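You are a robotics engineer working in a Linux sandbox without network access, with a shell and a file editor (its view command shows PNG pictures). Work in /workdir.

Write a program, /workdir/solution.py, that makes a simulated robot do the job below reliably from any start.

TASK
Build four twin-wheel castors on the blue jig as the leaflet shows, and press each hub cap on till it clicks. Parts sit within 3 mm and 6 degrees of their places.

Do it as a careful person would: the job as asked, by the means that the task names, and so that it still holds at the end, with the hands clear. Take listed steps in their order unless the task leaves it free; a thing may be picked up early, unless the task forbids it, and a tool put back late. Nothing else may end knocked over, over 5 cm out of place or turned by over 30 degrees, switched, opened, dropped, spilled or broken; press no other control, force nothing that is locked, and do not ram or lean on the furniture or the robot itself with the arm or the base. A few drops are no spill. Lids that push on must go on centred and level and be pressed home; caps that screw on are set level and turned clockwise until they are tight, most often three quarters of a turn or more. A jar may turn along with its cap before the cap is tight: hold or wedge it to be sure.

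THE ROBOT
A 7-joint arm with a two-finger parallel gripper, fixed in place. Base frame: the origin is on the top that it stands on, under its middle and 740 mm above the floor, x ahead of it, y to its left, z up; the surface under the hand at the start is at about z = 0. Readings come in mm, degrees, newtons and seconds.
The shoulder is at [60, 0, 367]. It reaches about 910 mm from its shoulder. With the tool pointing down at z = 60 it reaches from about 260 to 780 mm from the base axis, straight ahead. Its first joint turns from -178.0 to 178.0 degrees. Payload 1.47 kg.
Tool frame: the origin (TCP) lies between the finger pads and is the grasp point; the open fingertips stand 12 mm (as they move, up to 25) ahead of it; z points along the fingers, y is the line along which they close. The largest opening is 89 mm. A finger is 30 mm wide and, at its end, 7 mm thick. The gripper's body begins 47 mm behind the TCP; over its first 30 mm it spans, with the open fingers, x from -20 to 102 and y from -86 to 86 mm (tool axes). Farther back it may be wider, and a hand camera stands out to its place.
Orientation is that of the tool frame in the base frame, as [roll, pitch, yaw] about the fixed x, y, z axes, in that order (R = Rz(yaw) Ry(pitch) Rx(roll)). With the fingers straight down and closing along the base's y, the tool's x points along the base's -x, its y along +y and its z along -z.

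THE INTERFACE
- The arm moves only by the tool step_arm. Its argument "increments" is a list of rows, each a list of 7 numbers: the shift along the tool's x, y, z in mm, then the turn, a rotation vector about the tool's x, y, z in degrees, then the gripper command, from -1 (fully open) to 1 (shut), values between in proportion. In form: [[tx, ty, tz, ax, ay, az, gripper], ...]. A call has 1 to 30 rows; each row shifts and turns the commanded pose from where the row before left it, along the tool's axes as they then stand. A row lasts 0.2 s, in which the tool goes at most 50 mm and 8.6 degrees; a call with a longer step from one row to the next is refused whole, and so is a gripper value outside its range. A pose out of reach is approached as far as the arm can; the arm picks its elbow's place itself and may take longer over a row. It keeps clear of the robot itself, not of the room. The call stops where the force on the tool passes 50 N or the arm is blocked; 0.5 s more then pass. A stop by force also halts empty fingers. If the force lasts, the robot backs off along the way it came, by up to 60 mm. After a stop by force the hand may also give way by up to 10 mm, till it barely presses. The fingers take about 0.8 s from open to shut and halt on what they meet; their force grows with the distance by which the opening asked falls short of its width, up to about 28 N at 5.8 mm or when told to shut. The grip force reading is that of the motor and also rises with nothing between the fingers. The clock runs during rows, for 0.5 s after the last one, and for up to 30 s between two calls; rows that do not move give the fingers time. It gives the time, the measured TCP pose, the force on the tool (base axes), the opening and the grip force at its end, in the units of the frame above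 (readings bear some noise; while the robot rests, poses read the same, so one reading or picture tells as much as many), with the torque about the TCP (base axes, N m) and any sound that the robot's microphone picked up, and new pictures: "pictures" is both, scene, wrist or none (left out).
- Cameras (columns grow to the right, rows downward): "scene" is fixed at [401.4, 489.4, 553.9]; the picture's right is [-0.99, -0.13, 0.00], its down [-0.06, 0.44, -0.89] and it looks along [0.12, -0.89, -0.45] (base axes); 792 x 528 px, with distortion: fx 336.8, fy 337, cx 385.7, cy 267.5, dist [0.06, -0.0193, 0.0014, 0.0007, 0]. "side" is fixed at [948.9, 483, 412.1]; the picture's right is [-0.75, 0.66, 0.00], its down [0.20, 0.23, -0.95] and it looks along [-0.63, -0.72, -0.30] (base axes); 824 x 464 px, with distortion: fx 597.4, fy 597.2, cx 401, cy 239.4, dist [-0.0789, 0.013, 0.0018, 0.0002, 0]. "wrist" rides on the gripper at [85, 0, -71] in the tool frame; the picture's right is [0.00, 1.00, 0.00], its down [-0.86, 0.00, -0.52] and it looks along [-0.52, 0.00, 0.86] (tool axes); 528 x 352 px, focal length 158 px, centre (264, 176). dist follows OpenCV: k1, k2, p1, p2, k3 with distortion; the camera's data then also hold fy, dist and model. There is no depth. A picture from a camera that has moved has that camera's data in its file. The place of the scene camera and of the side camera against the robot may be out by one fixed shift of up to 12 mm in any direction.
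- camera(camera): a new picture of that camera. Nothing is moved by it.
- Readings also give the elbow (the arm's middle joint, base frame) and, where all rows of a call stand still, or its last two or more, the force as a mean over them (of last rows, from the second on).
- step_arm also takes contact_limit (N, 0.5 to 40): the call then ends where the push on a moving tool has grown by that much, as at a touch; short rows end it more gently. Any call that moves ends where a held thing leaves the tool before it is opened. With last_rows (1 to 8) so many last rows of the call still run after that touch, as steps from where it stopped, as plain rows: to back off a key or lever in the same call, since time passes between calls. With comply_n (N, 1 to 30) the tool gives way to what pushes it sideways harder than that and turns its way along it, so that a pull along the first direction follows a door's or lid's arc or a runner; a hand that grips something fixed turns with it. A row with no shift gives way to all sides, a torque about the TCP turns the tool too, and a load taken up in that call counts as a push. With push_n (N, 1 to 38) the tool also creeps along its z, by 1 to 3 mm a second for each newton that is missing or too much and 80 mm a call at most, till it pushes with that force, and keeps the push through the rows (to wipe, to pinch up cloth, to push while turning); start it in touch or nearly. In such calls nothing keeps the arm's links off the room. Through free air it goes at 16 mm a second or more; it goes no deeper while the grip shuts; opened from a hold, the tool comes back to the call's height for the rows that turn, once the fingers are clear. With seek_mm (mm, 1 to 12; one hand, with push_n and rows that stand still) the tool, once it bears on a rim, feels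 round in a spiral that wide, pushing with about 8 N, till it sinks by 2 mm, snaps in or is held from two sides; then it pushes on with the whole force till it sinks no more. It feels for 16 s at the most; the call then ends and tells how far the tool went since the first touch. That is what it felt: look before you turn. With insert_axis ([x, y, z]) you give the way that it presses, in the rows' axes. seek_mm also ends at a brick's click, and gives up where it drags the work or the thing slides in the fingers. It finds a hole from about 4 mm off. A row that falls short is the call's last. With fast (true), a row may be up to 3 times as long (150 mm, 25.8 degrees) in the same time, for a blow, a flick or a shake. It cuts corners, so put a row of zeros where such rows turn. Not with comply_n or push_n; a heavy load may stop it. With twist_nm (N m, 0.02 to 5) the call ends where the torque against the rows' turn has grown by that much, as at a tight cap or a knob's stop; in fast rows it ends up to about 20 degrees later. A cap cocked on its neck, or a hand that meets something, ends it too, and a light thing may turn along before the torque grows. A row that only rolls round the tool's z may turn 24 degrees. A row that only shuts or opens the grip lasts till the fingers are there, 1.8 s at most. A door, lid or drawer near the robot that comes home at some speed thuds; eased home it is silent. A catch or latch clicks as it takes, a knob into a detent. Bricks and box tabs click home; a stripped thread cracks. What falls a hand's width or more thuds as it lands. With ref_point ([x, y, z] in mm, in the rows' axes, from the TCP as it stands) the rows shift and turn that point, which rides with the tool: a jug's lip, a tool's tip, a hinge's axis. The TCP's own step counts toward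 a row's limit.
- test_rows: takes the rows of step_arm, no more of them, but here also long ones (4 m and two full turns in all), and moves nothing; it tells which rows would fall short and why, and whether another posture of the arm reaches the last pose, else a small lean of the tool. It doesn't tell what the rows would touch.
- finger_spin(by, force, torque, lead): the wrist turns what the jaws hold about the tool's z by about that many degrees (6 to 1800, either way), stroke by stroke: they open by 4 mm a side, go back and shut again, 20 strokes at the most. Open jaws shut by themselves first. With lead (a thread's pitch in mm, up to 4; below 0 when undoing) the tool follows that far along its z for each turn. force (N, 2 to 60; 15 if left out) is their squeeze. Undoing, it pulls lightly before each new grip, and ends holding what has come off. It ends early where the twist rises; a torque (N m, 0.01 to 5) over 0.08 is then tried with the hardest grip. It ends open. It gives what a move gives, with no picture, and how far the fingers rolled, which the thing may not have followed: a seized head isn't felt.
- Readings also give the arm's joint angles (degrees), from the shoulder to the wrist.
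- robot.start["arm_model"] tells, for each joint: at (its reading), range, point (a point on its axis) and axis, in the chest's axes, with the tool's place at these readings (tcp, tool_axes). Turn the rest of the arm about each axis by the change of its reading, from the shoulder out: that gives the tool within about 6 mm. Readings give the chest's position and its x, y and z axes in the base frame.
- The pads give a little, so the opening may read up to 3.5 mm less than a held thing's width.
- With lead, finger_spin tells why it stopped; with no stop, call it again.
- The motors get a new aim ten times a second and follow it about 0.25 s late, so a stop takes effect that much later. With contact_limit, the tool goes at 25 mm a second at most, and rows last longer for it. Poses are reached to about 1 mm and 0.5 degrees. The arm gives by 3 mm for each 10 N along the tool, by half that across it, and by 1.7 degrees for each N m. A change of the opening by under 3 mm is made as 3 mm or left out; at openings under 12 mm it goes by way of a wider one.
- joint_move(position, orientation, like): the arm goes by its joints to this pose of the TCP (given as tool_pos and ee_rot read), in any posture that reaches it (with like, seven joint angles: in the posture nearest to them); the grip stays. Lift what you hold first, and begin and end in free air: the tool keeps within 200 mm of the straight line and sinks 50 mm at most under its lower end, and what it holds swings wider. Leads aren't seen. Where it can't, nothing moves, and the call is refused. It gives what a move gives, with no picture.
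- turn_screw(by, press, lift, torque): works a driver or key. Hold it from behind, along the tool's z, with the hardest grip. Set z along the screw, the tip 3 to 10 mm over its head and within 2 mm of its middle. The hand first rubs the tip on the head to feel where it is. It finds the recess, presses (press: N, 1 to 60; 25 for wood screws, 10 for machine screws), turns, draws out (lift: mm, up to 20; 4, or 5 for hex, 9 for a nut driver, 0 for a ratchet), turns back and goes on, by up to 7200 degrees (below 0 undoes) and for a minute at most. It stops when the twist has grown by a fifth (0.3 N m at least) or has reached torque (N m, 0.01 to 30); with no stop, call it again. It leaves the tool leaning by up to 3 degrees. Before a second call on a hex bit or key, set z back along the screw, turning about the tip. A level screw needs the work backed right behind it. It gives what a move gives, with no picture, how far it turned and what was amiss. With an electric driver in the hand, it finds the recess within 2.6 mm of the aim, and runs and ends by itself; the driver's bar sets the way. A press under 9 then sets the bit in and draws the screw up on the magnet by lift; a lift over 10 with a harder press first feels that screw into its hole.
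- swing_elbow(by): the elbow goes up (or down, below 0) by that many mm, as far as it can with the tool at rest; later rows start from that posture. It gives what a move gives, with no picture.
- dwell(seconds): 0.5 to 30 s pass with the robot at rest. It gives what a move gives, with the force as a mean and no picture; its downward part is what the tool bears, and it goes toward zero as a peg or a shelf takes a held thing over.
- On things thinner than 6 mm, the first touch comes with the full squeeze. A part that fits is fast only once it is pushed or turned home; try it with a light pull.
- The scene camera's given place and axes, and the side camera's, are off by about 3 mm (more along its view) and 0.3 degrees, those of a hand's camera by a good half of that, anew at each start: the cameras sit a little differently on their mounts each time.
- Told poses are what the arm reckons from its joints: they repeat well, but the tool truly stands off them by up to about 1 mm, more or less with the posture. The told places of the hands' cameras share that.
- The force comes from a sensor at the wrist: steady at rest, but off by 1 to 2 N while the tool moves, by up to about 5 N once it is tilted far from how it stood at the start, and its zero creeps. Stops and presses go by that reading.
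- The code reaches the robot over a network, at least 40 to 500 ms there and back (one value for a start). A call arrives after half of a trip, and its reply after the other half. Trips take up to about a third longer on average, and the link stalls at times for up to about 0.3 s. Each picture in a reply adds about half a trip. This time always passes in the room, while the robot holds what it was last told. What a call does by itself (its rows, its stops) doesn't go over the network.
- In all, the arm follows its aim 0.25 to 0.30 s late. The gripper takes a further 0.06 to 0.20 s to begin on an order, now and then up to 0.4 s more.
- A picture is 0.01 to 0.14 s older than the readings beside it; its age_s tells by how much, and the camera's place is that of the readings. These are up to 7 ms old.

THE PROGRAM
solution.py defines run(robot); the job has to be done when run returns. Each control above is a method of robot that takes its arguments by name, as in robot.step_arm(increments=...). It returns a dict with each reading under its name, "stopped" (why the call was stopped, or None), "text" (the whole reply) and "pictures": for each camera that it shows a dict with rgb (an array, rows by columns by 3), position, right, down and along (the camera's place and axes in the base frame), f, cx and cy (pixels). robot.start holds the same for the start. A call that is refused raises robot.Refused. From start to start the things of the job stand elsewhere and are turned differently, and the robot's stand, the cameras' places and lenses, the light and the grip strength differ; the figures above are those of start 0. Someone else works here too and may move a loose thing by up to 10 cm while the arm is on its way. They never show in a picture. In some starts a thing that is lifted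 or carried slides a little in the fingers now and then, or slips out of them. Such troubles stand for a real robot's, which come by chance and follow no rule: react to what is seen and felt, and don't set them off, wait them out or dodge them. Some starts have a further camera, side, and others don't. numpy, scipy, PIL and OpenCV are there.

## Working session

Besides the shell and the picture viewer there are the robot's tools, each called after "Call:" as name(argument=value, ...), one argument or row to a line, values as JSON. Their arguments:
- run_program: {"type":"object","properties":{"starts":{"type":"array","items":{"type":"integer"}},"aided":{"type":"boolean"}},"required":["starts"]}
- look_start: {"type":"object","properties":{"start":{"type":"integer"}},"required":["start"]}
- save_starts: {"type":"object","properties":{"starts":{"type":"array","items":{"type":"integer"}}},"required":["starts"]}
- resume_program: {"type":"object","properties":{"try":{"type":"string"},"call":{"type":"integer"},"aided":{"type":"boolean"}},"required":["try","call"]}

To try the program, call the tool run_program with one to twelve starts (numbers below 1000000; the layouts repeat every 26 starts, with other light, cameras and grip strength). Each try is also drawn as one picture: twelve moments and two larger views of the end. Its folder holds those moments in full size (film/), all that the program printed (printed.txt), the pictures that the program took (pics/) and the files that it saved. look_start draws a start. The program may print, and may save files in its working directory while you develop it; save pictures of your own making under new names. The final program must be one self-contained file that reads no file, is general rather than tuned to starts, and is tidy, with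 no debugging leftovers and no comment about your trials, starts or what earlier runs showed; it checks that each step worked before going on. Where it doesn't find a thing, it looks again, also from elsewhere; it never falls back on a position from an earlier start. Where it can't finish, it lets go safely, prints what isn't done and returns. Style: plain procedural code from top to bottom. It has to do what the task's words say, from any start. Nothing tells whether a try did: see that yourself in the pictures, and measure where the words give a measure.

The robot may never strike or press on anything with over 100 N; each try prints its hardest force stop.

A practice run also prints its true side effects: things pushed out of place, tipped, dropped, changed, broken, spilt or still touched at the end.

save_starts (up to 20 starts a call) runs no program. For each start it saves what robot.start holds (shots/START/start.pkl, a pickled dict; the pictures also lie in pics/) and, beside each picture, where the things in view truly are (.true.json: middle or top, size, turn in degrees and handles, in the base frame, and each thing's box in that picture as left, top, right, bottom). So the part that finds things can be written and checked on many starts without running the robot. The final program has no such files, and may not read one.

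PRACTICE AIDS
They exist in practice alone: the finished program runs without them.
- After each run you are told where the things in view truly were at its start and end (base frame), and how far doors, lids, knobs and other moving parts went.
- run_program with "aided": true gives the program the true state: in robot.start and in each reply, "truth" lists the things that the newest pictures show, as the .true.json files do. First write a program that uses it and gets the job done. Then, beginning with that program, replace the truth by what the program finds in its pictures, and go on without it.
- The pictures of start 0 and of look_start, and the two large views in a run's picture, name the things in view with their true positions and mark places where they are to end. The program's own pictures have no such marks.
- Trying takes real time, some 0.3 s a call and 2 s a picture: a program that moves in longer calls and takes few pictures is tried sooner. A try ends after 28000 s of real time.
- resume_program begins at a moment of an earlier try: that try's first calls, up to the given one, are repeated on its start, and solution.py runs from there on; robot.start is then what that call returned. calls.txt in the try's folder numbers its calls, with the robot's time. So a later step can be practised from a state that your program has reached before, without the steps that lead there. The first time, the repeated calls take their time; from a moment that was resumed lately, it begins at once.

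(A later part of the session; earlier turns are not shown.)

```bash
cd /workdir/dev && cat p6_work.py
```

```text
# ---------------------------------------------------------------- handling one part

def push():
    """The force on the tool beyond what it read in free air."""
    return np.array(world["reply"]["force"]) - world["rest_force"]


def check_neighbours(view, but):
    """Makes sure that the known parts which a view shows well are still in their places."""
    for part in world["loose"]:
        kind, pose = part["kind"], part["pose"]
        spot = middle_of(kind, pose)
        if part is but or sharpness(view, spot + 25 * circle(1, 1)).min() < 0.7:
            continue
        total, count = agreement(kind, pose, [view], blockers_round(spot, part), level_shifts(2, 1))
        note('neighbour', kind, count, round(total.max() / max(count, 1), 2)) if total.max() < 0.3 * count else 0  #D
        if count > 30 and total.max() < 0.13 * count:
            raise RuntimeError(f"a {kind} is no longer where it was")


def track(part, view):
    """Brings a loose part's pose up to date from a close view. Tells whether the part is as it was."""
    kind, old = part["kind"], part["pose"]
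    blockers = blockers_round(old[:3, 3], part)
    if is_flat(old):
        turns = old @ about("z", np.arange(-24, 25, 4) if kind == "body" else [0])
        pose = refit(kind, best_match(kind, turns, [view], blockers, level_shifts(6, 1.5))[1], [view], blockers)
    else:
        pose = refine(kind, old, [view], blockers, (1, 1, 0.2, 1, 1, 1.5))
    score, change = match(kind, pose, [view], blockers) * colour_match(kind, pose, [view]), np.linalg.inv(old) @ pose
    note('track', kind, round(score, 2), (pose - old)[:3, 3].round(1), turn_of(change).round(1), view=view, fit=(kind, pose))  #D
    if score < (0.5 if kind in ("wheel", "body") else 0.25 if kind == "pin" else 0.1):
        raise RuntimeError(f"the {kind} is no longer where it was")
    part["pose"] = pose
    return length(change[:3, 3]) < 3 and length(turn_of(change)) < 6


def close_on(part):
    """Shuts the fingers on a part and notes how it sits between them."""
    kind, pose = part["kind"], np.linalg.inv(world["tool"]) @ part["pose"]
    pose[1, 3] -= middle_of(kind, pose)[1]
    set_opening(0)
    note('grip', kind, world['reply']['finger_gap'], world['reply']['finger_force'], push().round(1))  #D
    if abs(world["reply"]["finger_gap"] - GRIPS[kind][0]) > 4:
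        raise RuntimeError(f"the fingers did not close on the {kind}")
    world["held"] = {"kind": kind, "pose": pose}


def pick(plan):
    """Takes the plan's part after a fresh look at it. Returns False, with the hand empty, if the plan is outdated."""
    part, grip = plan["part"], plan["grip"]
    world["failed"].append(part["pose"] @ grip)
    set_opening(GRIPS[part["kind"]][0] + CLEARANCE)
    travel(way_out(part["pose"] @ grip)[-1])
    view = look()
    check_neighbours(view, part)
    unmoved = track(part, view)
    if unmoved:
        way = way_out(part["pose"] @ grip)
        deeper = 2.5 if part["kind"] == "pin" and not is_flat(part["pose"]) else 0
        move(way[-1])
        if not (move(way[1], 10, contact_limit=8) and move(raised(way[0], -deeper), 1.5, contact_limit=4)):
            note('met', (world['tool'] - way[0])[:3, 3].round(1))  #D
            if (world["tool"] - way[0])[2, 3] > 3:
                raise RuntimeError(f"the hand met something on the way to the {part['kind']}")
            move(raised(world["aim"], 1))
        close_on(part)
        world["loose"] = [other for other in world["loose"] if other is not part]
        follow(np.concatenate([line(way[0], way[1], 5), line(way[1], way[-1], 12)]))
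    world["failed"].pop()
    return unmoved


def measure_held(view, felt):
    """Brings the held part's pose up to date, in case it has turned between the pads or, unless felt, slid down."""
    kind, tool = world["held"]["kind"], world["tool"]
    old, axes = held_pose(), about("z", heading(tool[:3, 1]) - 90)
    turns, depth = 3 * (kind == "body"), 0 if felt else 30 if kind == "pin" else 10
    if kind == "body":
        old = best_match(kind, old @ about("z", np.arange(-16, 17, 4)), [view], [], level_shifts(1, 1))[1]
    pose = refine(kind, old, [view], [], (1, 0.4, 0, 0.3, 1, turns), axes)
    s0 = match(kind, pose, [view], []); p0 = slid = pose  #D
    if kind != "cap":
        pivot = tool @ frame((0, 0, tip_depth(world["reply"]["finger_gap"]) - 5))
        swung = pivot @ about("y", np.arange(-30, 31, 3)) @ np.linalg.inv(pivot) @ old
        slid = best_match(kind, swung, [view], [], grid([0], [0], np.arange(-depth, 1)))[1]
        slid = refine(kind, slid, [view], [], (1, 0.4, 0 if felt else 1, 0.3, 3, turns), axes)
        if match(kind, slid, [view], []) > match(kind, pose, [view], []) + 0.08:
            pose = slid
    note('held', kind, np.round([s0, match(kind, slid, [view], [])], 2), *[((p - old)[:3, 3] @ axes[:3, :3]).round(1) for p in (p0, slid)], *[(turn_of(p @ np.linalg.inv(old)) @ axes[:3, :3]).round(1) for p in (p0, slid)], 'SLID' * (pose is not p0), view=view, fit=(kind, pose))  #D
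    world["held"]["pose"] = np.linalg.inv(tool) @ pose


def tool_for(goal):
    """The tool pose at which the held part is at a goal."""
    return goal @ np.linalg.inv(world["held"]["pose"])


def held_pose():
    return world["tool"] @ world["held"]["pose"]


def hover(goal, height, felt=False):
    """Brings the held part to a height over its goal and looks how it sits in the hand. Returns the view."""
    travel(raised(tool_for(goal), height))
    view = look()
    measure_held(view, felt)
    travel(raised(tool_for(goal), height))
    return view


def note_touch(level):
    """Corrects the held part's height in the hand, now that its underside touches something at a known level."""
    world["held"]["pose"] = np.linalg.inv(world["tool"]) @ raised(held_pose(), level - held_pose()[2, 3])


def let_go(rise):
    """Opens the fingers and draws them up and away."""
    world["held"] = None
    set_opening(world["reply"]["finger_gap"] + CLEARANCE)
    follow(np.concatenate([line(world["aim"], raised(world["aim"], 12), 6),
                           line(raised(world["aim"], 12), raised(world["aim"], rise), 15)]))


def set_down(goal):
    """Lowers the held part from where it hangs over a free place until it touches, and lets go."""
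    if move(raised(tool_for(goal), 9), 3, contact_limit=4):
        move(raised(tool_for(goal), -3), 1.2, contact_limit=3)
    note('down', (held_pose() - goal)[:3, 3].round(1))  #D
    let_go(45)


def feel_height(goal, aside, level):
    """Touches the held part, a little aside of its goal, on something of known level, to learn how low it hangs."""
    pose = frame(aside * tool_for(goal)[:3, 1] + (0, 0, level - goal[2, 3])) @ goal
    move(raised(tool_for(pose), held_pose()[2, 3] - level))
    if move(raised(tool_for(pose), 7), 4, contact_limit=4) and move(raised(tool_for(pose), -5), 1, contact_limit=3):
        raise RuntimeError(f"the {world['held']['kind']} met nothing where it should")
    note('feel', (held_pose() - pose)[:3, 3].round(1), push().round(1))  #D
    note_touch(level)
    move(raised(world["aim"], 8))


def seat_pin(goal):
    """Lowers the held pin's head into a pocket. Where it meets the rim, the torque tells which way to go."""
    hover(goal, 40)
    for _ in range(3):
        feel_height(goal, 5, JIG_TOP)
        view = hover(goal, 40, felt=True)
        pocket = refine("pocket", goal, [view], placed(SHAPES["pin"], held_pose()), (1, 1, 0, 0, 0, 0))
        note('pocket', (pocket - goal)[:2, 3].round(2), round(match('pocket', pocket, [view], []), 2), view=view, fit=('pocket', pocket))  #D
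        aim = tool_for(pocket)
        for _ in range(5):
            move(raised(aim, 7), 12)
            world["rest_force"] = np.array(world["reply"]["force"])
            rest_torque = np.array(world["reply"]["wrist_torque"])
            follow([*line(world["aim"], raised(aim, 1), 2), raised(aim, 1), raised(aim, 1)])
            head = held_pose()[:3, 3]
            torque = 1000 * (world["reply"]["wrist_torque"] - rest_torque)
            torque -= np.cross(head - world["tool"][:3, 3], push())
            note('tap', (held_pose() - pocket)[:3, 3].round(2), 'F', push().round(1), 'c', (np.cross((0, 0, 1), torque) / max(push()[2], 1)).round())  #D
            if head[2] < POCKET_FLOOR + 2.3:
                move(raised(world["aim"], -2), 1, contact_limit=3)
                note('seated', (held_pose() - pocket)[:3, 3].round(2), push().round(1))  #D
                return
            aim = frame((head - pocket[:3, 3]) * (1, 1, 0) - 1.1 * unit(np.cross((0, 0, 1), torque))) @ tool_for(pocket)
            move(raised(world["aim"], 6))
    raise RuntimeError("the pin did not go into its pocket")


def thread(goal):
    """Lowers the held wheel, body or cap over the pin to its goal. After a miss it tries beside.

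    A wheel stops just short of its goal, since it would turn a body that it is pressed on.
    """
    kind, above = world["held"]["kind"], PIN_TOP + 12 - goal[2, 3]
    felt = kind == "cap"
    if felt:
        hover(goal, above)
        feel_height(goal, 8, PIN_TOP)
    for offset in [(0, 0, 0), (0, 0, 0), *(2 * circle(1, 1)[::2])]:
        hover(frame(offset) @ goal, above, felt)
        aim = frame(offset) @ tool_for(goal)
        if move(raised(aim, max(above - 24, -3)), 1.5, contact_limit=5):
            move(raised(aim, 1.5 if kind == "wheel" else -3), 3, contact_limit=5)
        note('thread', kind, (held_pose() - goal)[:3, 3].round(1), push().round(1), world['reply']['stopped'] is not None, world['heard'])  #D
        if (held_pose() - goal)[2, 3] < (4 if kind == "cap" else 8):
            return
        if not felt and abs(held_pose()[2, 3] - PIN_TOP) < 6:
            note_touch(PIN_TOP)
            felt = True
        move(raised(aim, above), 5)
    raise RuntimeError(f"the {kind} did not go onto the pin")


def press(cap):
    """Presses a cap home with the shut fingertips, harder step by step, until it clicks."""
    top = cap["pose"][:3, 3] + (0, 0, 12)
    twist, pitch = grid(range(-150, 151, 30), (0, -10, 10, -20, 20)).T
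    poses = frame(top) @ about("z", heading(top[:2] - BASE_AXIS) + twist) @ DOWN @ about("y", pitch)
    poses = poses @ frame(np.outer(np.sign(pitch), (FINGER_HALF_WIDTH - 1.5, 0, 0)) - (0, 0, tip_depth(0)))
    costs = cost_of_way(way_up(raised(poses, 8), 17), 0, [])
    pose = poses[np.argmin(costs + 3 * (pitch != 0) + 0.02 * np.abs(twist - polar(world["aim"])[3]))]
    set_opening(0)
    travel(raised(pose, 20))
    move(raised(pose, -6), 1.5, contact_limit=4)
    height = (world["tool"] - pose)[2, 3]
    note('touch', (world['tool'] - pose)[:3, 3].round(1), push().round(1), 'lean', round(180 - tilt_of(pose)))  #D
    while abs(height) < 4 and "snap" not in world["heard"] and push()[2] < 41 and (world["aim"] - pose)[2, 3] > -20:
        drift = (pose - world["tool"])[:3, 3] * (0.5, 0.5, 0)
        follow([frame(drift + (0, 0, -1.5)) @ world["aim"]])
    note('press', (world['tool'] - pose)[:3, 3].round(1), (world['aim'] - pose)[:3, 3].round(1), push().round(1), world['heard'])  #D
    cap["clicked"] = "snap" in world["heard"]
    move(raised(pose, 45), 8)
    if not cap["clicked"]:
        raise RuntimeError("the cap did not click")


# ---------------------------------------------------------------- the job

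def fit_on_pin(kind, pose, views, blockers, turns):
    """A stacked part near a pose, fitted to the views; a body is tried at each of the turns about its pin."""
    pose = best_match(kind, pose @ about("z", turns if kind == "body" else [0]), views, blockers)[1]
    return {"kind": kind, "pose": refine(kind, pose, views, blockers, (1, 1, 0, 0, 0, 10 * (kind == "body")))}


def seen_stack(place, views):
    """The parts that are on one of the jig's pockets, going by which stack explains the views best."""
    known = world["stacks"][place]
    around = STAND + solids_of(sum([stack for stack in world["stacks"] if stack is not known], []))
    parts = known[:-1]
    for level in range(len(parts), len(STEPS)):
        blockers = around + solids_of(parts)
        parts.append(fit_on_pin(STEPS[level], seat_of(place, level), views, blockers, range(-40, 41, 4)))
    evidence = np.zeros(len(STEPS))
    for height in range(1, len(STEPS)):
        for part in parts[:height]:
            others = solids_of([other for other in parts[:height] if other is not part])
            total, count = agreement(part["kind"], part["pose"], views, around + others)
            evidence[height] += total[0] - 0.3 * count
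    capped = evidence.argmax() == len(STEPS) - 1 and has_plain_top(parts[-1]["pose"], views)
    top = parts[max(evidence.argmax() + capped - 1, 0)]  #D
    note('check', len(known), '->', evidence.argmax() + capped, evidence.round(), (top['pose'] - seat_of(place, 0))[:2, 3].round(1), turn_of(np.linalg.inv(seat_of(place, 0)) @ top['pose'])[2].round(1), view=views[-1], fit=(top['kind'], top['pose']))  #D
    return parts[:evidence.argmax() + capped]


def turn_body(place, angle):
    """Turns a stack's body about its pin: directly or, once a wheel lies on it, by that wheel pressed down."""
    handle = world["stacks"][place][BODY_LEVEL:BODY_LEVEL + 2][-1]
    goal = handle["pose"] @ about("z", angle)
    plan = plan_transfer(handle, [goal], 45, 30)
    if plan is None:
        raise RuntimeError("a body cannot be reached to turn it")
    set_opening(GRIPS[handle["kind"]][0] + CLEARANCE)
    travel(raised(handle["pose"] @ plan["grip"], 45))
    if not move(raised(handle["pose"] @ plan["grip"], 2), 3, contact_limit=5):
        raise RuntimeError("the hand met something on the way to a body")
    close_on(handle)
    if handle["kind"] == "body":
        measure_held(look(), felt=True)
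        angle = turn_of(np.linalg.inv(held_pose()) @ goal)[2]
    pivot, world["held"] = frame(held_pose()[:3, 3]), None
    depth, turns = 2 * (handle["kind"] == "wheel"), about("z", np.linspace(0, angle, 13))
    follow(pivot @ turns @ np.linalg.inv(pivot) @ raised(world["aim"], -depth), contact_limit=15)
    note('turned', handle['kind'], round(angle, 1), push().round(1))  #D
    move(raised(world["aim"], depth))
    let_go(45)


def align_body(place, tolerance):
    """Makes sure that the stem of a stack's body points as the leaflet shows. Tells whether it had to be turned."""
    stack, seat = world["stacks"][place], seat_of(place, BODY_LEVEL)
    for attempt in range(5):
        views, blockers = views_round(seat[:3, 3]), blockers_round(seat[:3, 3], stack[BODY_LEVEL])
        stack[BODY_LEVEL] = fit_on_pin("body", seat, views, blockers, range(0, 360, 4))
        error = turn_of(np.linalg.inv(seat) @ stack[BODY_LEVEL]["pose"])[2]
        note('align', place, error.round(1), view=views[-1], fit=('body', stack[BODY_LEVEL]['pose']))  #D
        if abs(error) < tolerance + 0.4 * attempt:
            return attempt > 0
        turn_body(place, -np.clip(error, -60, 60))
    raise RuntimeError("a stem does not point as it should")


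def stage(parts):
    """Moves one of some awkward parts to where it is easier to take, and looks how it lies there."""
    plan = next(filter(None, map(plan_staging, parts)), None)
    if plan is None:
        raise RuntimeError(f"no {parts[0]['kind']} can be reached")
    kind, goal = plan["part"]["kind"], plan["goal"]
    note('STAGE', kind, plan['part']['pose'][:3, 3].round(), round(tilt_of(plan['part']['pose'])), 'cost', round(plan['cost'], 1), polar(plan['part']['pose'] @ plan['grip'])[3:].round(), goal[:3, 3].round(), round(tilt_of(goal)), polar(goal @ plan['grip'])[3:].round())  #D
    if pick(plan):
        travel(raised(tool_for(goal), 40))
        set_down(goal)
        part = {"kind": kind, "pose": goal if tilt_of(goal) > 45 else settled(kind, frame(goal[:3, 3]))}
        world["loose"].append(part)
        seen = inspected(part)
        if seen["kind"] != kind or seen["score"] < 0.3:
            raise RuntimeError(f"the {kind} did not stay where it was set down")
        part.update(seen)


def add_part(place):
    """Brings the next part of the leaflet onto one stack."""
    stack = world["stacks"][place]
    kind, seat = STEPS[len(stack)], seat_of(place, len(stack))
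    rise = 40 if kind == "pin" else PIN_TOP + 12 - seat[2, 3]
    for _ in range(7):
        parts = [part for part in world["loose"] if part["kind"] == kind]
        if not parts:
            raise RuntimeError(f"no {kind} was found")
        parts.sort(key=lambda part: length((part["pose"] - seat)[:3, 3]))
        upright = [part for part in parts if tilt_of(part["pose"]) < 25]
        plan = next(filter(None, (plan_transfer(part, [seat], rise, 30) for part in upright)), None)
        if plan is not None: note('PLAN', place, kind, plan['part']['pose'][:3, 3].round(), 'cost', round(plan['cost'], 1), polar(plan['part']['pose'] @ plan['grip'])[3:].round(), polar(plan['goal'] @ plan['grip'])[3:].round(), round(heading(plan['grip'][:2, 1]) + 90))  #D
        if plan is None:
            stage(parts)
        elif pick(plan):
            world["heard"] = ""
            (seat_pin if kind == "pin" else thread)(plan["goal"])
            let_go(max(rise, 45))
            seen = seen_stack(place, [look()])
            if len(seen) <= len(stack):
                raise RuntimeError(f"the {kind} is not on its place")
            stack.append(seen[len(stack)])
            return
    raise RuntimeError(f"no {kind} could be taken")


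def put_aside():
    """Sets the held part down on a free place or, if there is none, on what is under it."""
    part = {"kind": world["held"]["kind"], "pose": held_pose()}
    turned = about("z", np.arange(0, 360, 15)) @ frame(-middle_of(part["kind"], part["pose"])) @ part["pose"]
    for spot in free_places(part):
        goals = np.array([settled(part["kind"], frame(spot) @ pose) for pose in turned])
        costs = cost_of_way(way_up(raised(tool_for(goals), 2), 40), GRIPS[part["kind"]][0] + CLEARANCE, known_parts())
        goal = goals[costs.argmin()]
        if costs.min() < np.inf and route(world["aim"], raised(tool_for(goal), 40), world["reply"]["finger_gap"]):
            travel(raised(tool_for(goal), 40))
            break
    else:
        goal = settled(part["kind"], part["pose"])
    set_down(goal)


def free_hand():
    """Empties the hand and lifts it clear of the parts."""
    world["aim"], held, gap = world["tool"], world["held"], world["reply"]["finger_gap"]
    if held is None or abs(gap - GRIPS[held["kind"]][0]) > 6:
        world["held"] = None
        set_opening(min(gap + 8, FULL_OPENING))
    move(raised(world["aim"], max(150 - world["aim"][2, 3], 0)), 5, contact_limit=20)
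    move(gate(world["aim"], 0, (280, 640)), 10, contact_limit=20)
    if world["held"] is not None:
        put_aside()
        move(raised(world["aim"], 60))


def unfinished():
    """The places whose castor is not complete, the least advanced first."""
    places = [place for place, stack in enumerate(world["stacks"]) if not (stack and stack[-1].get("clicked"))]
    return sorted(places, key=lambda place: len(world["stacks"][place]) % len(STEPS))


def look_over(setbacks):
    """Finds out what is on the jig and where the loose parts are."""
    set_opening(FULL_OPENING)
    views = [] if "bench" in world else find_jig()
    for place in sorted(unfinished()) if setbacks else []:
        level = min(len(world["stacks"][place]), len(STEPS) - 1)
        world["stacks"][place] = seen_stack(place, views_round(seat_of(place, level)[:3, 3]))
    take_stock(views, setbacks)


def build():
    """Does the steps that are left, each on all four castors before the next, and checks the stems at the end."""
    while unfinished():
        place = unfinished()[0]
        stack = world["stacks"][place]
        if len(stack) == BODY_LEVEL + 1:
            align_body(place, 2.5)
        if len(stack) < len(STEPS):
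            add_part(place)
        else:
            press(stack[-1])
    set_opening(FULL_OPENING)
    for tolerance in (3.5, 4, 4.5):
        if not any([align_body(place, tolerance) for place in range(len(POCKETS))]):
            break


def run(robot):
    begin(robot)
    fruitless, most_built = 0, 0
    for setbacks in range(24):
        try:
            if setbacks:
                free_hand()
            if fruitless >= 5 or setbacks >= 20:
                break
            if unfinished():
                look_over(setbacks)
            build()
            free_hand()
            print("All four castors are built.")
            return
        except (RuntimeError, ValueError, robot.Refused) as trouble:
            print(f"Setback: {trouble}.")
            note('TROUBLE', repr(trouble), __import__('traceback').format_exc() if isinstance(trouble, ValueError) else '')  #D
            built = len(sum(world["stacks"], []))
            fruitless, most_built = 1 if built > most_built else fruitless + 1, max(built, most_built)
    for place in sorted(unfinished()):
        missing = STEPS[len(world["stacks"][place]):] or ["the click of its cap"]
        print(f"Not done: castor {place + 1} lacks {', '.join(missing)}.")
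    print("Not done: the last check of the stems' directions.")


def note(*words, **extra): print(*words)  #D
```

```bash
cd /workdir/dev && cat p3_vision.py; cat stress.py; cat wrapper.py; cat devrun.py; cat rl.py; cat t_dry.py
```

```text
# ---------------------------------------------------------------- pictures

def edge_field(light):
    """Twice the direction of each pixel's edge, as a vector that is about 1 long where the edge is clear."""
    across, down = cv2.Scharr(light, -1, 1, 0) / 32, cv2.Scharr(light, -1, 0, 1) / 32
    field = np.dstack([(across ** 2 - down ** 2).sum(axis=2), 2 * (across * down).sum(axis=2)])
    return field / ((across ** 2 + down ** 2).sum(axis=2) + 0.05 ** 2)[..., None]


def make_view(picture):
    """A picture with its camera's pose and its edge field."""
    pose = frame(picture["position"])
    left, _, right = np.linalg.svd(np.array([picture["right"], picture["down"], picture["along"]], float).T)
    pose[:3, :3] = left @ right
    image = picture["rgb"].astype(np.float32)
    return {"pose": pose, "image": image, "field": edge_field(np.log(cv2.GaussianBlur(image, (0, 0), 0.6) + 15)),
            "focal": np.array([picture["f"], picture.get("fy", picture["f"])]), "hand": [],
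            "centre": np.array([picture["cx"], picture["cy"]]), "dist": picture.get("dist", np.zeros(5))}


def look():
    """A view from the hand's camera, with its mount corrected and the hand's own parts noted."""
    view = make_view(world["robot"].camera(camera="wrist")["pictures"]["wrist"])
    view["pose"] = view["pose"] @ world["camera_fix"]
    opening = world["reply"]["finger_gap"]
    view["hand"] = placed(PALM + fingers(opening) + knuckles(opening), world["tool"])
    return view


def project(view, points):
    local = within(view["pose"], points)
    x, y = np.moveaxis(local[..., :2] / np.maximum(local[..., 2:], 1e-3), -1, 0)
    if np.any(view["dist"]):
        k1, k2, p1, p2, k3 = view["dist"]
        r = np.minimum(x * x + y * y, 3)
        gain = 1 + r * (k1 + r * (k2 + r * k3))
        x, y = x * gain + 2 * p1 * x * y + p2 * (r + 2 * x * x), y * gain + 2 * p2 * x * y + p1 * (r + 2 * y * y)
    return np.stack([x, y], axis=-1) * view["focal"] + view["centre"] - 0.5


def in_picture(view, pixels, border=3):
    return ((pixels > border) & (pixels < np.array(view["image"].shape[1::-1]) - 1 - border)).all(axis=-1)


def sample(image, pixels):
    pixels = np.clip(pixels, -10, 5000).astype(np.float32)
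    flat = pixels.reshape(-1, pixels.shape[-2], 2)
    return cv2.remap(image, flat, None, cv2.INTER_LINEAR).reshape(pixels.shape[:-1] + image.shape[2:])


def outline(kind, eye):
    """Points and directions of the edges that a shape shows to an eye, all in the shape's own frame."""
    points, tangents, up = [], [], np.array([0.0, 0, 1])
    for solid in SHAPES[kind]:
        half, fillet, spot = solid["half"], solid["fillet"], within(solid["pose"], eye)
        edges = []
        if solid["round"]:
            outward = circle(half[0], 3)
            along = np.cross(up, outward)
            for end in (-1, 1):
                core = outward * (half[0] - fillet) + end * up * (half[2] - fillet)
                normal = unit(np.cross(along, spot - core))
                normal *= np.sign(np.sum(normal * outward, axis=1))[:, None]
                keep = (end * normal[:, 2] > 0) | (fillet == 0)
                edges.append(((core + fillet * normal)[keep], along[keep]))
            opening = np.degrees(np.arccos(half[0] / max(length(spot[:2]), half[0])))
            heights = np.arange(fillet + 1.5 - half[2], half[2] - fillet, 3) if opening else np.zeros(0)
            for angle in np.radians(heading(spot) + np.array([-opening, opening])):
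                side = half * (np.cos(angle), np.sin(angle), 0) + np.outer(heights, up)
                edges.append((side, np.broadcast_to(up, side.shape)))
        else:
            for turn in about("z", np.arange(0, 360, 90))[:, :3, :3]:
                rim = grid(np.arange(4 - half[0], half[0], 6), [half[1]], [half[2]])
                edges.append((rim @ turn.T, np.broadcast_to(turn[:, 0], rim.shape)))
        for edge, along in edges:
            points.append(carried(solid["pose"], edge))
            tangents.append(along @ solid["pose"][:3, :3].T)
    for centre, radius in MARKS[kind]:
        outward = circle(radius, 3)
        points.append(outward * radius + centre)
        tangents.append(np.cross(up, outward))
    points, tangents = np.vstack(points), np.vstack(tangents)
    seen = ~hidden_by(SHAPES[kind], eye, points)
    return points[seen], tangents[seen]


def expected_edges(kind, pose, view, blockers):
    """The edges of a shape that a view should show: points, their pixels and the pixels' normals."""
    eye = view["pose"][:3, 3]
    points, tangents = outline(kind, within(pose, eye))
    points, tangents = carried(pose, points), tangents @ pose[:3, :3].T
    pixels = project(view, points)
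    normals = unit(project(view, points + 0.2 * tangents) - pixels)[:, ::-1] * (1, -1)
    seen = np.flatnonzero(in_picture(view, pixels) & ~hidden_by(view["hand"] + blockers, eye, points))
    seen = seen[np.unique(np.floor(pixels[seen] / 2) @ (1, 1000), return_index=True)[1]]
    return points[seen], pixels[seen], normals[seen]


def agreement(kind, pose, views, blockers, shifts=np.zeros((1, 3))):
    """How many expected edge points the views bear out, at each of some shifts of the pose, and of how many."""
    total, count = np.zeros(len(shifts)), 0
    for view in views:
        points, _, normals = expected_edges(kind, pose, view, blockers)
        if len(points):
            field = sample(view["field"], project(view, points + shifts[:, None]))
            double = np.column_stack([normals[:, 0] ** 2 - normals[:, 1] ** 2, 2 * normals[:, 0] * normals[:, 1]])
            total += np.sum(field * double, axis=(1, 2))
            count += len(points)
    return total, count


def match(kind, pose, views, blockers):
    """How well the views agree with a shape at a pose, from about 0 to 1."""
    total, count = agreement(kind, pose, views, blockers)
    return total[0] / (count + 8)


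def edge_misses(kind, pose, view, blockers, reach):
    """For each expected edge point: how it moves its pixel, how far off the picture's edge lies, a weight."""
    points, pixels, normals = expected_edges(kind, pose, view, blockers)
    if not len(points):
        return points, points, np.zeros(0), np.zeros(0)
    offsets = np.arange(-reach, reach + 0.01, 0.25)
    sideways = normals[:, None, ::-1] * (1, -1)
    probes = pixels[:, None] + np.arange(-reach - 0.75, reach + 0.76, 0.25)[:, None] * normals[:, None]
    colours = sum(sample(view["image"], probes + side * sideways) for side in (-1, 0, 1)) / 3
    contrast = length(colours[:, 6:] - colours[:, :-6])
    peak = (contrast >= np.roll(contrast, 1, axis=1)) & (contrast >= np.roll(contrast, -1, axis=1))
    peak[:, [0, -1]] = False
    merit = peak * contrast * np.exp(-0.5 * (1.5 * offsets / reach) ** 2)
    best, rows = np.clip(merit.argmax(axis=1), 1, len(offsets) - 2), np.arange(len(points))
    before, top, after = (contrast[rows, best + step] for step in (-1, 0, 1))
    miss = offsets[best] + 0.25 * np.clip((after - before) / np.maximum(4 * top - 2 * (before + after), 1e-6), -1, 1)
    strength = (top / (colours.mean(axis=(1, 2)) + 15)) ** 2
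    weight = peak.any(axis=1) * strength / (strength + 0.15 ** 2) / (1 + (3 * miss / reach) ** 2)
    lever = np.stack([np.sum((project(view, points + 0.1 * axis) - pixels) * normals, axis=1) / 0.1
                      for axis in np.eye(3)], axis=1)
    return points, lever, miss, weight


def effect_of_nudge(pivot, points, lever):
    """How shifts and turns along the pivot's axes move edge pixels."""
    return np.hstack([lever @ pivot[:3, :3], np.radians(np.cross(points - pivot[:3, 3], lever) @ pivot[:3, :3])])


def refine(kind, pose, views, blockers, spread, axes=np.eye(4), reaches=(3, 2.5, 2, 1.5, 1.5, 1.5)):
    """Fits a shape's pose to the views' edges; spread tells how far it may shift and turn along the axes."""
    pivot = axes.copy()
    pivot[:3, 3] = middle_of(kind, pose)
    rest, change = np.linalg.inv(pivot) @ pose, np.zeros(6)
    stiffness = 1 / np.square(np.maximum(spread, 1e-4))
    for reach in reaches:
        normal, pull = np.diag(stiffness), -stiffness * change
        for view in views:
            points, lever, miss, weight = edge_misses(kind, pose, view, blockers, reach)
            effect = effect_of_nudge(pivot @ frame(change[:3]), points, lever)
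            normal, pull = normal + (effect.T * weight) @ effect, pull + (effect.T * weight) @ miss
        change = change + np.linalg.solve(normal, pull)
        pose = pivot @ frame(change[:3], change[3:]) @ rest
    return pose


def best_match(kind, poses, views, blockers, shifts=np.zeros((1, 3))):
    """Of some poses, each tried at all the shifts, the one that explains most: its evidence and the pose."""
    evidence = np.array([total - 0.25 * count for total, count in
                         (agreement(kind, pose, views, blockers, shifts) for pose in poses)])
    which, shift = np.unravel_index(evidence.argmax(), evidence.shape)
    return evidence.max(), frame(shifts[shift]) @ poses[which]


def level_shifts(reach, step):
    steps = np.arange(-int(reach / step), int(reach / step) + 1) * step
    return grid(steps, steps, [0])


def look_at(target, distance, side=None, twists=range(-150, 151, 30)):
    """A list with one view of a point from about that far, taken with the hand above all parts; empty if there is none.

    The camera looks from above, or aslant from a side, which is an angle against the way out from the base.
    """
    twist, pitch, angle, farther = grid(twists, (-30, -15, 0, 15, 30, 45), (15, 25, 35), (0, 30)).T
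    bearing = heading(target[:2] - BASE_AXIS)
    poses = about("z", bearing + twist) @ DOWN @ about("y", pitch)
    sight = (poses @ about("y", -angle))[:, :3, 2]
    eyes = target - (distance + farther)[:, None] * sight
    poses[:, :3, 3] = eyes - poses[:, :3, :3] @ CAMERA_MOUNT[:3, 3]
    wanted = (np.eye(4) if side is None else about("z", bearing + side) @ about("y", 35))[:3, 2]
    change = np.abs(polar(poses)[:, 3] - polar(world["aim"])[3])
    cost = 57 * length(sight + wanted) + 0.3 * (np.abs(pitch) + angle + farther) + 0.05 * change
    good = reachable(poses) & (room_for_hand(poses, FULL_OPENING, obstacles() + [PART_ZONE]) > 13)
    for index in np.argsort(cost):
        if good[index] and not hidden_by(STAND + furniture(), eyes[index], target[None])[0] \
                and route(world["aim"], poses[index], world["reply"]["finger_gap"]):
            travel(poses[index])
            return [look()]
    return []


# ---------------------------------------------------------------- finding the jig

def rough_bench(views):
    """The bench frame from where the views show a blue square amid a wooden board, or None."""
    step, size = 5, 400
    spots = np.dstack([*np.meshgrid(*[(np.arange(size) - size / 2) * step] * 2), np.full((size, size), 17.0)])
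    votes, seen = np.zeros((size, size, 2), np.float32), np.zeros((size, size, 1), np.float32)
    for view in views:
        pixels = project(view, spots)
        visible = in_picture(view, pixels) & (length(spots[..., :2]) < 900)
        red, green, blue = np.moveaxis(np.log(sample(view["image"], pixels) + 10), -1, 0)
        if visible.any():
            warmth = red - blue - np.median((red - blue)[visible])
            teal = green - blue - np.median((green - blue)[visible]) > -0.1
            votes += np.dstack([(warmth < -0.35) & ~teal, (warmth > 0.25) & (warmth < 1.0)]) * visible[..., None]
            seen += visible[..., None]
    votes /= np.maximum(seen, 1)
    best, bench = 0.12, None
    for yaw in range(0, 180, 3):
        turned = cv2.warpAffine(votes, cv2.getRotationMatrix2D((size / 2, size / 2), yaw, 1), (size, size))
        blue = cv2.blur(turned[..., 0], (int(2 * JIG_HALF / step) + 1,) * 2)
        score = blue * cv2.blur(turned[..., 1], tuple(int(2 * half / step) + 1 for half in BOARD_HALF))
        if score.max() > best:
            best, bench = score.max(), about("z", yaw) @ frame((*spots.reshape(-1, 3)[score.argmax(), :2], 0))
    if bench is not None and bench[:2, 0] @ (bench[:2, 3] - BASE_AXIS) < 0:
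        bench = bench @ about("z", 180)
    return bench


def calibrate(views):
    """Fits the jig's place together with the small error in the mount of the hand's camera, by the pockets."""
    stiffness = 1 / np.square([5, 5, 1e-4, 1e-4, 1e-4, 2, 1.5, 1.5, 2, 0.15, 0.15, 0.15])
    bench, fix = world["bench"], world["camera_fix"]
    told = [view["pose"] @ np.linalg.inv(fix) for view in views]
    change = np.concatenate([np.zeros(6), fix[:3, 3], turn_of(fix)])
    for reach in (3, 3, 2, 1.5, 1.5, 1.5):
        normal, pull = np.diag(stiffness), -stiffness * change
        for view, pocket in itertools.product(views, world["bench"] @ frame(POCKETS)):
            if sharpness(view, carried(pocket, 14 * circle(1, 1))).min() > 0.2:
                points, lever, miss, weight = edge_misses("pocket", pocket, view, [], reach)
                of_jig, of_camera = (effect_of_nudge(pivot, points, lever) for pivot in (bench, view["pose"]))
                effect = np.hstack([of_jig, -of_camera])
                normal, pull = normal + 0.5 * (effect.T * weight) @ effect, pull + 0.5 * (effect.T * weight) @ miss
        change = change + np.linalg.solve(normal, pull)
        world["bench"], world["camera_fix"] = bench @ frame(change[:3], change[3:6]), frame(change[6:9], change[9:])
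        for view, pose in zip(views, told):
            view["pose"] = pose @ world["camera_fix"]


def find_jig():
    """Locates the jig and calibrates the hand's camera on it. Returns the views that were taken."""
    views = [make_view(picture) for picture in world["robot"].start["pictures"].values()]
    move(gate(world["aim"], 360, (330, 420)))
    for bearing in (None, 0, -50, 50, -100, 100):
        if bearing is not None:
            take_posture(from_polar(np.array([bearing, 380, 360, 0, 0, 0])))
            views.append(look())
        bench = rough_bench(views)
        if bench is None:
            continue
        world["bench"], middle = bench, bench[:3, 3] + (0, 0, JIG_TOP)
        take_posture(from_polar(np.array([heading(middle[:2] - BASE_AXIS), 380, 360, 0, 0, 0])))
        close = [view for twist in (-90, 0, 90) for view in look_at(middle, 240, None, (twist - 30, twist, twist + 30))]
        turned = bench @ about("z", np.arange(-6, 6.1, 1))
        bench = best_match("jig", turned, close, STAND, level_shifts(30, 2))[1]
        world["bench"] = refine("jig", bench, close, STAND, (5, 5, 0, 0, 0, 2))
        if match("jig", world["bench"], close, STAND) > 0.45:
            calibrate(close)
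            return close
        del world["bench"]
        views += close
    raise RuntimeError("the jig was not found")


def survey_views(rows, ends):
    """Views from above of the board and the table round it, in rows along the board."""
    targets = carried(world["bench"], grid(rows, np.linspace(-ends, ends, 6), [BOARD_TOP]))
    targets = targets[np.argsort(heading(targets[:, :2] - BASE_AXIS))]
    return [view for target in targets for view in look_at(gate(frame(target), 0, (150, 740))[:3, 3], 230)]


def begin(robot):
    start = robot.start
    world.clear()
    world.update(robot=robot, arm={key: np.array(value) for key, value in start["arm_model"].items()},
                 chest=start["chest position"], camera_fix=np.eye(4), opening=FULL_OPENING, held=None, heard="",
                 loose=[], failed=[], stacks=[[] for _ in POCKETS], rest_force=np.zeros(3))
    take_reply(start)
    world["aim"] = world["tool"]
import sys, numpy as np
sys.path.insert(0,'/workdir/dev')
import devrun, castor as C
def main(robot):
    rng=np.random.default_rng(int(abs(sum(robot.start['joint angles']))*1000+robot.start['pictures']['wrist']['rgb'].sum())%2**31)
    due={lv*4+int(rng.integers(4)) for lv in range(5)}
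    travel=C.travel
    def bad(end):
        n=len(sum(C.world['stacks'],[]))
        if C.world['held'] is not None and n in due and C.length((end-C.world['aim'])[:3,3])>30:
            due.discard(n)
            c=C.route(C.world['aim'],end,C.world['reply']['finger_gap'])
            if c is not None:
                first,last=c; way=C.arc(first,last,20.0,8.0); k=int(len(way)*rng.uniform(0.4,1.0))
                k=max(0,min(k,len(way)-2)); C.move(first)
                for pose in C.arc(first,way[k],150.0,60.0): C.take_posture(pose)
                kind=C.world['held']['kind']; C.world['opening']=C.GRIPS[kind][0]+20
                C.follow([way[k]]+list(way[k:k+4]))
                C.note('DROPPED',kind,C.within(C.world['bench'],C.held_pose()[:3,3]).round())
                C.world['held']=None; C.set_opening(0)
                raise RuntimeError('test drop '+kind)
        travel(end)
    C.travel=bad
    C.run(robot)
def run(robot): devrun.go(robot,main)
import sys
sys.path.insert(0,'/workdir/dev')
import devrun
def run(robot): devrun.go(robot)
import pickle, time, traceback, numpy as np, cv2
import castor as C, show, tile
np.set_printoptions(suppress=True, linewidth=200)
NAMES={'pin':'axle pin','wheel':'orange wheel','body':'castor body'}
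def go(robot, main=None):
    raw=[]; log=[]; crops=[]; names=[]; out=open('log.txt','w'); rep=open('replies.txt','w'); known=set(robot.start)|{'stopped','text','pictures',"joints allow a turn about the tool's z of"}
    count=[0]
    class Cap(BaseException): pass
    def tick():
        count[0]+=1
        if count[0]>3500 or time.time()-T0>4000: raise Cap()
    T0=time.time()
    class W:
        start=robot.start; Refused=robot.Refused
        def __getattr__(s,n): return getattr(robot,n)
        def step_arm(s,**k):
            tick()
            try: r=robot.step_arm(**k)
            except Exception as e:
                print('REFUSED',e,file=rep,flush=True); raise
            print(f"{r['time']:6.1f} rows",len(k['increments']),{a:b for a,b in k.items() if a!='increments'},'pos',r['tool_pos'],'F',r['force'],'gap',r['finger_gap'],'J',r['joint angles'],'stop',r['stopped'],{a:b for a,b in r.items() if a not in known},file=rep,flush=True); return r
        def joint_move(s,**k):
            tick()
            try: r=robot.joint_move(**k)
            except Exception as e:
                print('REFUSED joint',e,file=rep,flush=True); print('REFUSED joint',e,file=out,flush=True); raise
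            print(f"{r['time']:6.1f} joint",'pos',r['tool_pos'],'F',r['force'],'J',r['joint angles'],'off',np.round(np.array(r['joint angles'])-k['like'])[:3],'stop',r['stopped'],{a:b for a,b in r.items() if a not in known},file=rep,flush=True); return r
        def camera(s,**k):
            r=robot.camera(**k); raw.append(dict(pic=r['pictures']['wrist'],tool=C.world['tool'].copy(),gap=C.world['reply']['finger_gap'],truth=r.get('truth'),held=None if C.world['held'] is None else dict(C.world['held']))); return r
    def note(*w,view=None,fit=None):
        t=C.world['reply']['time']
        extra=''
        if view is not None and raw[-1]['truth'] and fit[0] in NAMES:
            T=[np.array(x['centre']) for x in raw[-1]['truth'] if x['name']==NAMES[fit[0]]]
            m=C.carried(fit[1],(15.1,-0.7,9))[0] if fit[0]=='body' else C.middle_of(*fit)
            if T:
                d=min((x-m for x in T),key=C.length); extra='| true-est',(d@C.about('z',C.heading(C.world['tool'][:3,1])-90)[:3,:3]).round(1).tolist()
        print(f'{t:6.1f} v{len(raw)-1}',*w,*extra,file=out,flush=True)
        if view is not None:
            log.append((len(raw)-1,w[0],fit,[dict(p) for p in sum(C.world['stacks'],C.world['loose'])]))
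            crops.append(show.crop(view,C.middle_of(*fit),[fit],half=45,size=200)); names.append(f'v{len(raw)-1} {w[0]}')
    C.note=note
    insp=C.inspected
    def inspected(d):
        n=len(raw); p=insp(d); log.append(((n,len(raw)),'insp',dict(d),dict(p)))
        note('insp',d['kind'],round(d.get('score',0),2),'->',p['kind'],round(p['score'],2),'tilt',C.tilt_of(p['pose']).round(),C.within(C.world['bench'],C.middle_of(p['kind'],p['pose'])).round()); return p
    C.inspected=inspected
    ts=C.take_stock; stocks=[]
    def take_stock(*a):
        r=ts(*a); stocks.append((len(raw),[dict(p) for p in C.world['loose']])); note('STOCK lacking',[C.lacking(k) for k in C.GRIPS],'fix',C.world['camera_fix'][:3,3].round(1)); return r
    C.take_stock=take_stock
    t=time.process_time()
    try: (main or C.run)(W())
    except (Exception,Cap):
        print(traceback.format_exc(),file=out); print(traceback.format_exc()[-500:])
    finally:
        print('stacks',[len(s) for s in C.world['stacks']],'cpu',round(time.process_time()-t),'views',len(raw),'calls',count[0])
        pickle.dump(dict(raw=raw,bench=C.world.get('bench'),fix=C.world['camera_fix'],start=dict(robot.start),stocks=stocks,log=log,stacks=C.world['stacks']),open('dev.pkl','wb'))
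        if crops: tile.tile(crops,names,8,out='crops.png')
import pickle, numpy as np, castor as C
from castor import *
np.set_printoptions(suppress=True,linewidth=200)
class R: pass
def load(run):
    d=pickle.load(open(f'/workdir/runs/{run}/dev.pkl','rb')); r=R(); r.start=d['start']; begin(r)
    world['bench']=d['bench']; world['camera_fix']=d['fix']; return d
def view(d,i):
    r=d['raw'][i]; v=make_view(r['pic']); v['pose']=v['pose']@d['fix']; v['hand']=placed(PALM+fingers(r['gap'])+knuckles(r['gap']),r['tool']); return v
import castor as C
from castor import *
import pickle,sys,time
from multiprocessing import Pool
cv2.setNumThreads(1)
np.set_printoptions(suppress=True,linewidth=200)
class R: pass
def scene(s):
    d=pickle.load(open(f'/workdir/dev/scenes/{s}.pkl','rb')); r=R(); r.start=d['start']; begin(r); world['bench']=d['bench']; world['loose']=d['loose']
    world['aim']=from_polar(np.array([0,400,300,0,0,0.]))
def go(end,op):
    c=route(world['aim'],end,op); world['aim']=end; return c is not None
def do(plan,rise):
    part=plan['part']; w=GRIPS[part['kind']][0]; o=''
    if not go(way_out(part['pose']@plan['grip'])[-1],w+CLEARANCE): o+=' NOROUTE-pick'
    world['loose']=[p for p in world['loose'] if p is not part]; world['held']={'kind':part['kind'],'pose':np.linalg.inv(plan['grip'])}
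    if not go(raised(plan['goal']@plan['grip'],rise),w): o+=' NOROUTE-place'
    world['held']=None; world['aim']=raised(plan['goal']@plan['grip'],max(rise,45))
    return o
def P(t): return polar(t)[3:].round().astype(int).tolist()
def one(s):
    scene(s); out=[]; t0=time.time(); worst=0
    for level,kind in enumerate(STEPS):
        for place in range(4):
            seat=seat_of(place,level); rise=40 if kind=='pin' else PIN_TOP+12-seat[2,3]
            for n in range(5):
                parts=sorted((p for p in world['loose'] if p['kind']==kind),key=lambda p:length((p['pose']-seat)[:3,3]))
                plan=next((pl for p in parts if tilt_of(p['pose'])<25 and (pl:=plan_transfer(p,[seat],rise,30))),None)
                if plan:
                    o=do(plan,rise); world['stacks'][place].append({'kind':kind,'pose':plan['goal']})
                    if o or plan['cost']>60: out.append(f"  {kind} {place} cost {plan['cost']:.0f} {P(plan['part']['pose']@plan['grip'])} {P(plan['goal']@plan['grip'])}"+o)
                    break
                plan=next((pl for p in parts if (pl:=plan_staging(p))),None)
                if plan is None:
                    out.append(f"  {kind} {place} NONE {[(within(world['bench'],p['pose'][:3,3]).round().tolist(),round(tilt_of(p['pose']))) for p in parts]}"); world['loose'].remove(parts[0]) if 0 else 0
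                    world['loose']=[p for p in world['loose'] if p is not parts[0]]; world['stacks'][place].append({'kind':kind,'pose':seat}); break
                o=do(plan,40); p=plan['part']; g=plan['goal']
                out.append(f"  stage {kind} {within(world['bench'],p['pose'][:3,3]).round()} t{tilt_of(p['pose']):.0f} {P(p['pose']@plan['grip'])} -> {within(world['bench'],g[:3,3]).round()} t{tilt_of(g):.0f} {P(g@plan['grip'])} cost {plan['cost']:.0f}"+o)
                if 1<tilt_of(g)<45: g=settled(kind,frame(g[:3,3]))
                world['loose'].append({'kind':kind,'pose':g})
            else: out.append('  LOOP'); return f'{s}\n'+'\n'.join(out)
    return f'{s} {time.time()-t0:.0f}s\n'+'\n'.join(out)
if __name__=='__main__':
    with Pool(2) as p:
        for o in p.imap(one,list(map(int,sys.argv[1:])) or range(26)): print(o.rstrip(),flush=True)
```

```bash
cd /workdir && ls; ls -d tries/* 2>/dev/null | tail -30; ls dev
```

```text
dev
pics
runs
shots
solution.py
start0
__pycache__
bak
castor.py
data.py
devrun.py
ed.py
final.py
final.sh
fit_centres.py
fit_dims.py
fit_jig.py
geo.py
kin0.py
lib0.py
mk.sh
mkscenes.py
mosaic.py
mosaic2.py
p1_geometry.py
p2_motion.py
p3_vision.py
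p4_parts.py
p5_grasp.py
p6_work.py
rl.py
scenes
show.py
stress.py
sv.py
t_b.py
t_c.py
t_c2.py
t_c3.py
t_c4.py
t_c5.py
t_dev.py
t_dry.py
t_find.py
t_grey.py
t_insp.py
t_lying.py
t_plain.py
t_plan.py
t_r.py
t_rod.py
t_rough.py
t_show.py
t_slide.py
t_spots.py
t_stack.py
t_stuck.py
t_stuck2.py
t_w6.py
t_yaw.py
t_yaw2.py
tile.py
wrapper.py
```

```bash
cd /workdir/dev && cat t_stuck.py; echo ------; cat t_stuck2.py; ls ../runs | tail -40; for r in 027_start29 027_start38 027_start42 027_start37; do echo == $r; grep -n "DROPPED\|TROUBLE\|STOCK\|STAGE" ../runs/$r/log.txt | tail -22; done
```

```text
from rl import *
import sys,show,tile
ims=[];names=[]
for run,kind in (('027_start29','body'),('027_start37','pin'),('027_start38','cap'),('027_start42','cap')):
    d=load(run); n,loose=[s for s in d['stocks'] if any(p['kind']==kind for p in s[1])][-1]
    p=[p for p in loose if p['kind']==kind][0]; spot=middle_of(kind,p['pose'])
    print(run,within(d['bench'],spot).round(),tilt_of(p['pose']).round(),round(p['score'],2))
    vs=best_views([view(d,i) for i in range(n-25,n)],spot,3)
    for v in vs: ims.append(show.crop(v,spot,[(kind,p['pose'])],half=90,size=330)); names.append(run)
    ims+= [ims[-1]*0]*(3-len(vs)); names+=['']*(3-len(vs))
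tile.tile(ims,names,3)
------
from rl import *
import sys,show,tile
d=load('027_start37'); spot=np.array([515,204,17.])
for n,loose in d['stocks']: print(n,[(within(d['bench'],middle_of('pin',p['pose'])).round().tolist(),round(tilt_of(p['pose'])),round(p['score'],2)) for p in loose if p['kind']=='pin'])
vs=best_views([view(d,i) for i in range(20,180)],spot,4)
tile.tile([show.crop(v,spot,[],half=110,size=330) for v in vs],range(4),4)
012_start22
012_start23
012_start24
012_start25
013_start10
013_start18
013_start2
014_start22
015_start22
016_start22
017_start22
018_start22
019_start22
020_start10
020_start17
020_start22
020_start5
021_start27
021_start31
021_start36
021_start43
022_start28
022_start30
022_start44
022_start49
023_start6
024_start26
024_start33
025_start32
025_start39
025_start40
025_start41
025_start47
025_start54
026_start34
026_start35
027_start29
027_start37
027_start38
027_start42
== 027_start29
2: 121.3 v17 STOCK lacking [0, 0, 0, 0] fix [1.1 1.9 4. ]
6: 146.7 v18 DROPPED pin [  -0. -128.   58.]
7: 148.1 v18 TROUBLE RuntimeError('test drop pin') 
13: 335.2 v45 STOCK lacking [0, 0, 0, 0] fix [1.1 1.9 4. ]
74: 594.8 v68 DROPPED wheel [ 39. -61. 114.]
75: 596.6 v68 TROUBLE RuntimeError('test drop wheel') 
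81: 784.5 v95 STOCK lacking [0, 0, 0, 0] fix [1.1 1.9 4. ]
103: 922.2 v105 DROPPED body [ 12. 110.  81.]
104: 923.8 v105 TROUBLE RuntimeError('test drop body') 
111:1141.8 v135 STOCK lacking [0, 0, 0, 0] fix [1.1 1.9 4. ]
124:1206.9 v141 TROUBLE RuntimeError('no body can be reached') 
131:1418.6 v171 STOCK lacking [0, 0, 0, 0] fix [1.1 1.9 4. ]
132:1418.6 v171 TROUBLE RuntimeError('no body can be reached') 
140:1656.7 v204 STOCK lacking [0, 0, 0, 0] fix [1.1 1.9 4. ]
141:1656.7 v204 TROUBLE RuntimeError('no body can be reached') 
148:1880.0 v234 STOCK lacking [0, 0, 0, 0] fix [1.1 1.9 4. ]
149:1880.0 v234 TROUBLE RuntimeError('no body can be reached') 
156:2099.8 v264 STOCK lacking [0, 0, 0, 0] fix [1.1 1.9 4. ]
157:2099.8 v264 TROUBLE RuntimeError('no body can be reached') 
== 027_start38
80: 977.2 v98 STOCK lacking [0, 0, 0, 0] fix [-1.  -0.1 -0.9]
90:1045.2 v102 DROPPED wheel [ 47.  47. 114.]
91:1047.1 v102 TROUBLE RuntimeError('test drop wheel') 
97:1284.6 v129 STOCK lacking [0, 0, 0, 0] fix [-1.  -0.1 -0.9]
113:1385.5 v136 DROPPED body [ 18. 115.  79.]
114:1387.6 v136 TROUBLE RuntimeError('test drop body') 
120:1623.2 v163 STOCK lacking [0, 0, 0, 0] fix [-1.  -0.1 -0.9]
150:1855.1 v182 DROPPED wheel [-7. 96. 94.]
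151:1857.0 v182 TROUBLE RuntimeError('test drop wheel') 
157:2066.3 v209 STOCK lacking [0, 0, 0, 0] fix [-1.  -0.1 -0.9]
192:2344.2 v232 DROPPED cap [ 17. 145.  80.]
193:2346.1 v232 TROUBLE RuntimeError('test drop cap') 
199:2561.7 v259 STOCK lacking [0, 0, 0, 0] fix [-1.  -0.1 -0.9]
210:2638.3 v263 STAGE cap [310. 543.   7.] 37 cost 24.9 [25.  1. -3.] [ 79. 550.   6.] 30 [  2.   0. -10.]
225:2757.8 v271 TROUBLE RuntimeError('no cap can be reached') 
228:2892.4 v289 STOCK lacking [0, 0, 0, 0] fix [-1.  -0.1 -0.9]
229:2892.4 v289 TROUBLE RuntimeError('no cap can be reached') 
232:3028.9 v307 STOCK lacking [0, 0, 0, 0] fix [-1.  -0.1 -0.9]
233:3028.9 v307 TROUBLE RuntimeError('no cap can be reached') 
236:3170.4 v325 STOCK lacking [0, 0, 0, 0] fix [-1.  -0.1 -0.9]
237:3170.4 v325 TROUBLE RuntimeError('no cap can be reached') 
253:    r=ts(*a); stocks.append((len(raw),[dict(p) for p in C.world['loose']])); note('STOCK lacking',[C.lacking(k) for k in C.GRIPS],'fix',C.world['camera_fix'][:3,3].round(1)); return r
== 027_start42
7: 171.5 v18 TROUBLE RuntimeError('test drop pin') 
13: 370.4 v45 STOCK lacking [0, 0, 0, 0] fix [-0.8 -0.5  1.6]
66: 595.9 v65 DROPPED wheel [-46.  46.  93.]
67: 597.6 v65 TROUBLE RuntimeError('test drop wheel') 
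73: 796.9 v92 STOCK lacking [0, 0, 0, 0] fix [-0.8 -0.5  1.6]
95: 925.1 v102 DROPPED body [-22. -59. 115.]
96: 927.0 v102 TROUBLE RuntimeError('test drop body') 
102:1146.5 v129 STOCK lacking [0, 0, 0, 0] fix [-0.8 -0.5  1.6]
145:1447.8 v157 DROPPED wheel [ 35.  34. 115.]
146:1449.8 v157 TROUBLE RuntimeError('test drop wheel') 
152:1658.2 v184 STOCK lacking [0, 0, 0, 0] fix [-0.8 -0.5  1.6]
197:1959.0 v208 STAGE cap [  46. -420.    8.] 43 cost 30.2 [-0.  0. 13.] [  51. -319.   15.] 30 [ 2. -0. -0.]
200:1981.8 v209 DROPPED cap [  40. -320.   55.]
201:1983.5 v209 TROUBLE RuntimeError('test drop cap') 
204:2099.6 v227 STOCK lacking [0, 0, 0, 0] fix [-0.8 -0.5  1.6]
205:2099.6 v227 TROUBLE RuntimeError('no cap can be reached') 
208:2223.0 v245 STOCK lacking [0, 0, 0, 0] fix [-0.8 -0.5  1.6]
209:2223.0 v245 TROUBLE RuntimeError('no cap can be reached') 
212:2345.6 v263 STOCK lacking [0, 0, 0, 0] fix [-0.8 -0.5  1.6]
213:2345.6 v263 TROUBLE RuntimeError('no cap can be reached') 
216:2464.1 v281 STOCK lacking [0, 0, 0, 0] fix [-0.8 -0.5  1.6]
217:2464.1 v281 TROUBLE RuntimeError('no cap can be reached') 
== 027_start37
1:  88.2 v14 STOCK lacking [0, 0, 0, 0] fix [-1.2 -1.   1.5]
16: 196.7 v19 DROPPED pin [-46.  45.  61.]
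17: 199.2 v19 TROUBLE RuntimeError('test drop pin') 
23: 405.9 v46 STOCK lacking [0, 0, 0, 0] fix [-1.2 -1.   1.5]
45: 503.1 v54 TROUBLE RuntimeError('no pin can be reached') 
56: 881.3 v107 TROUBLE RuntimeError('a place cannot be looked at') 
71:1406.7 v173 STOCK lacking [1, 0, 0, 0] fix [-1.2 -1.   1.5]
72:1406.7 v173 TROUBLE RuntimeError('no pin was found') 
83:1822.5 v227 TROUBLE RuntimeError('a place cannot be looked at') 
94:2220.0 v280 TROUBLE RuntimeError('a place cannot be looked at') 
```

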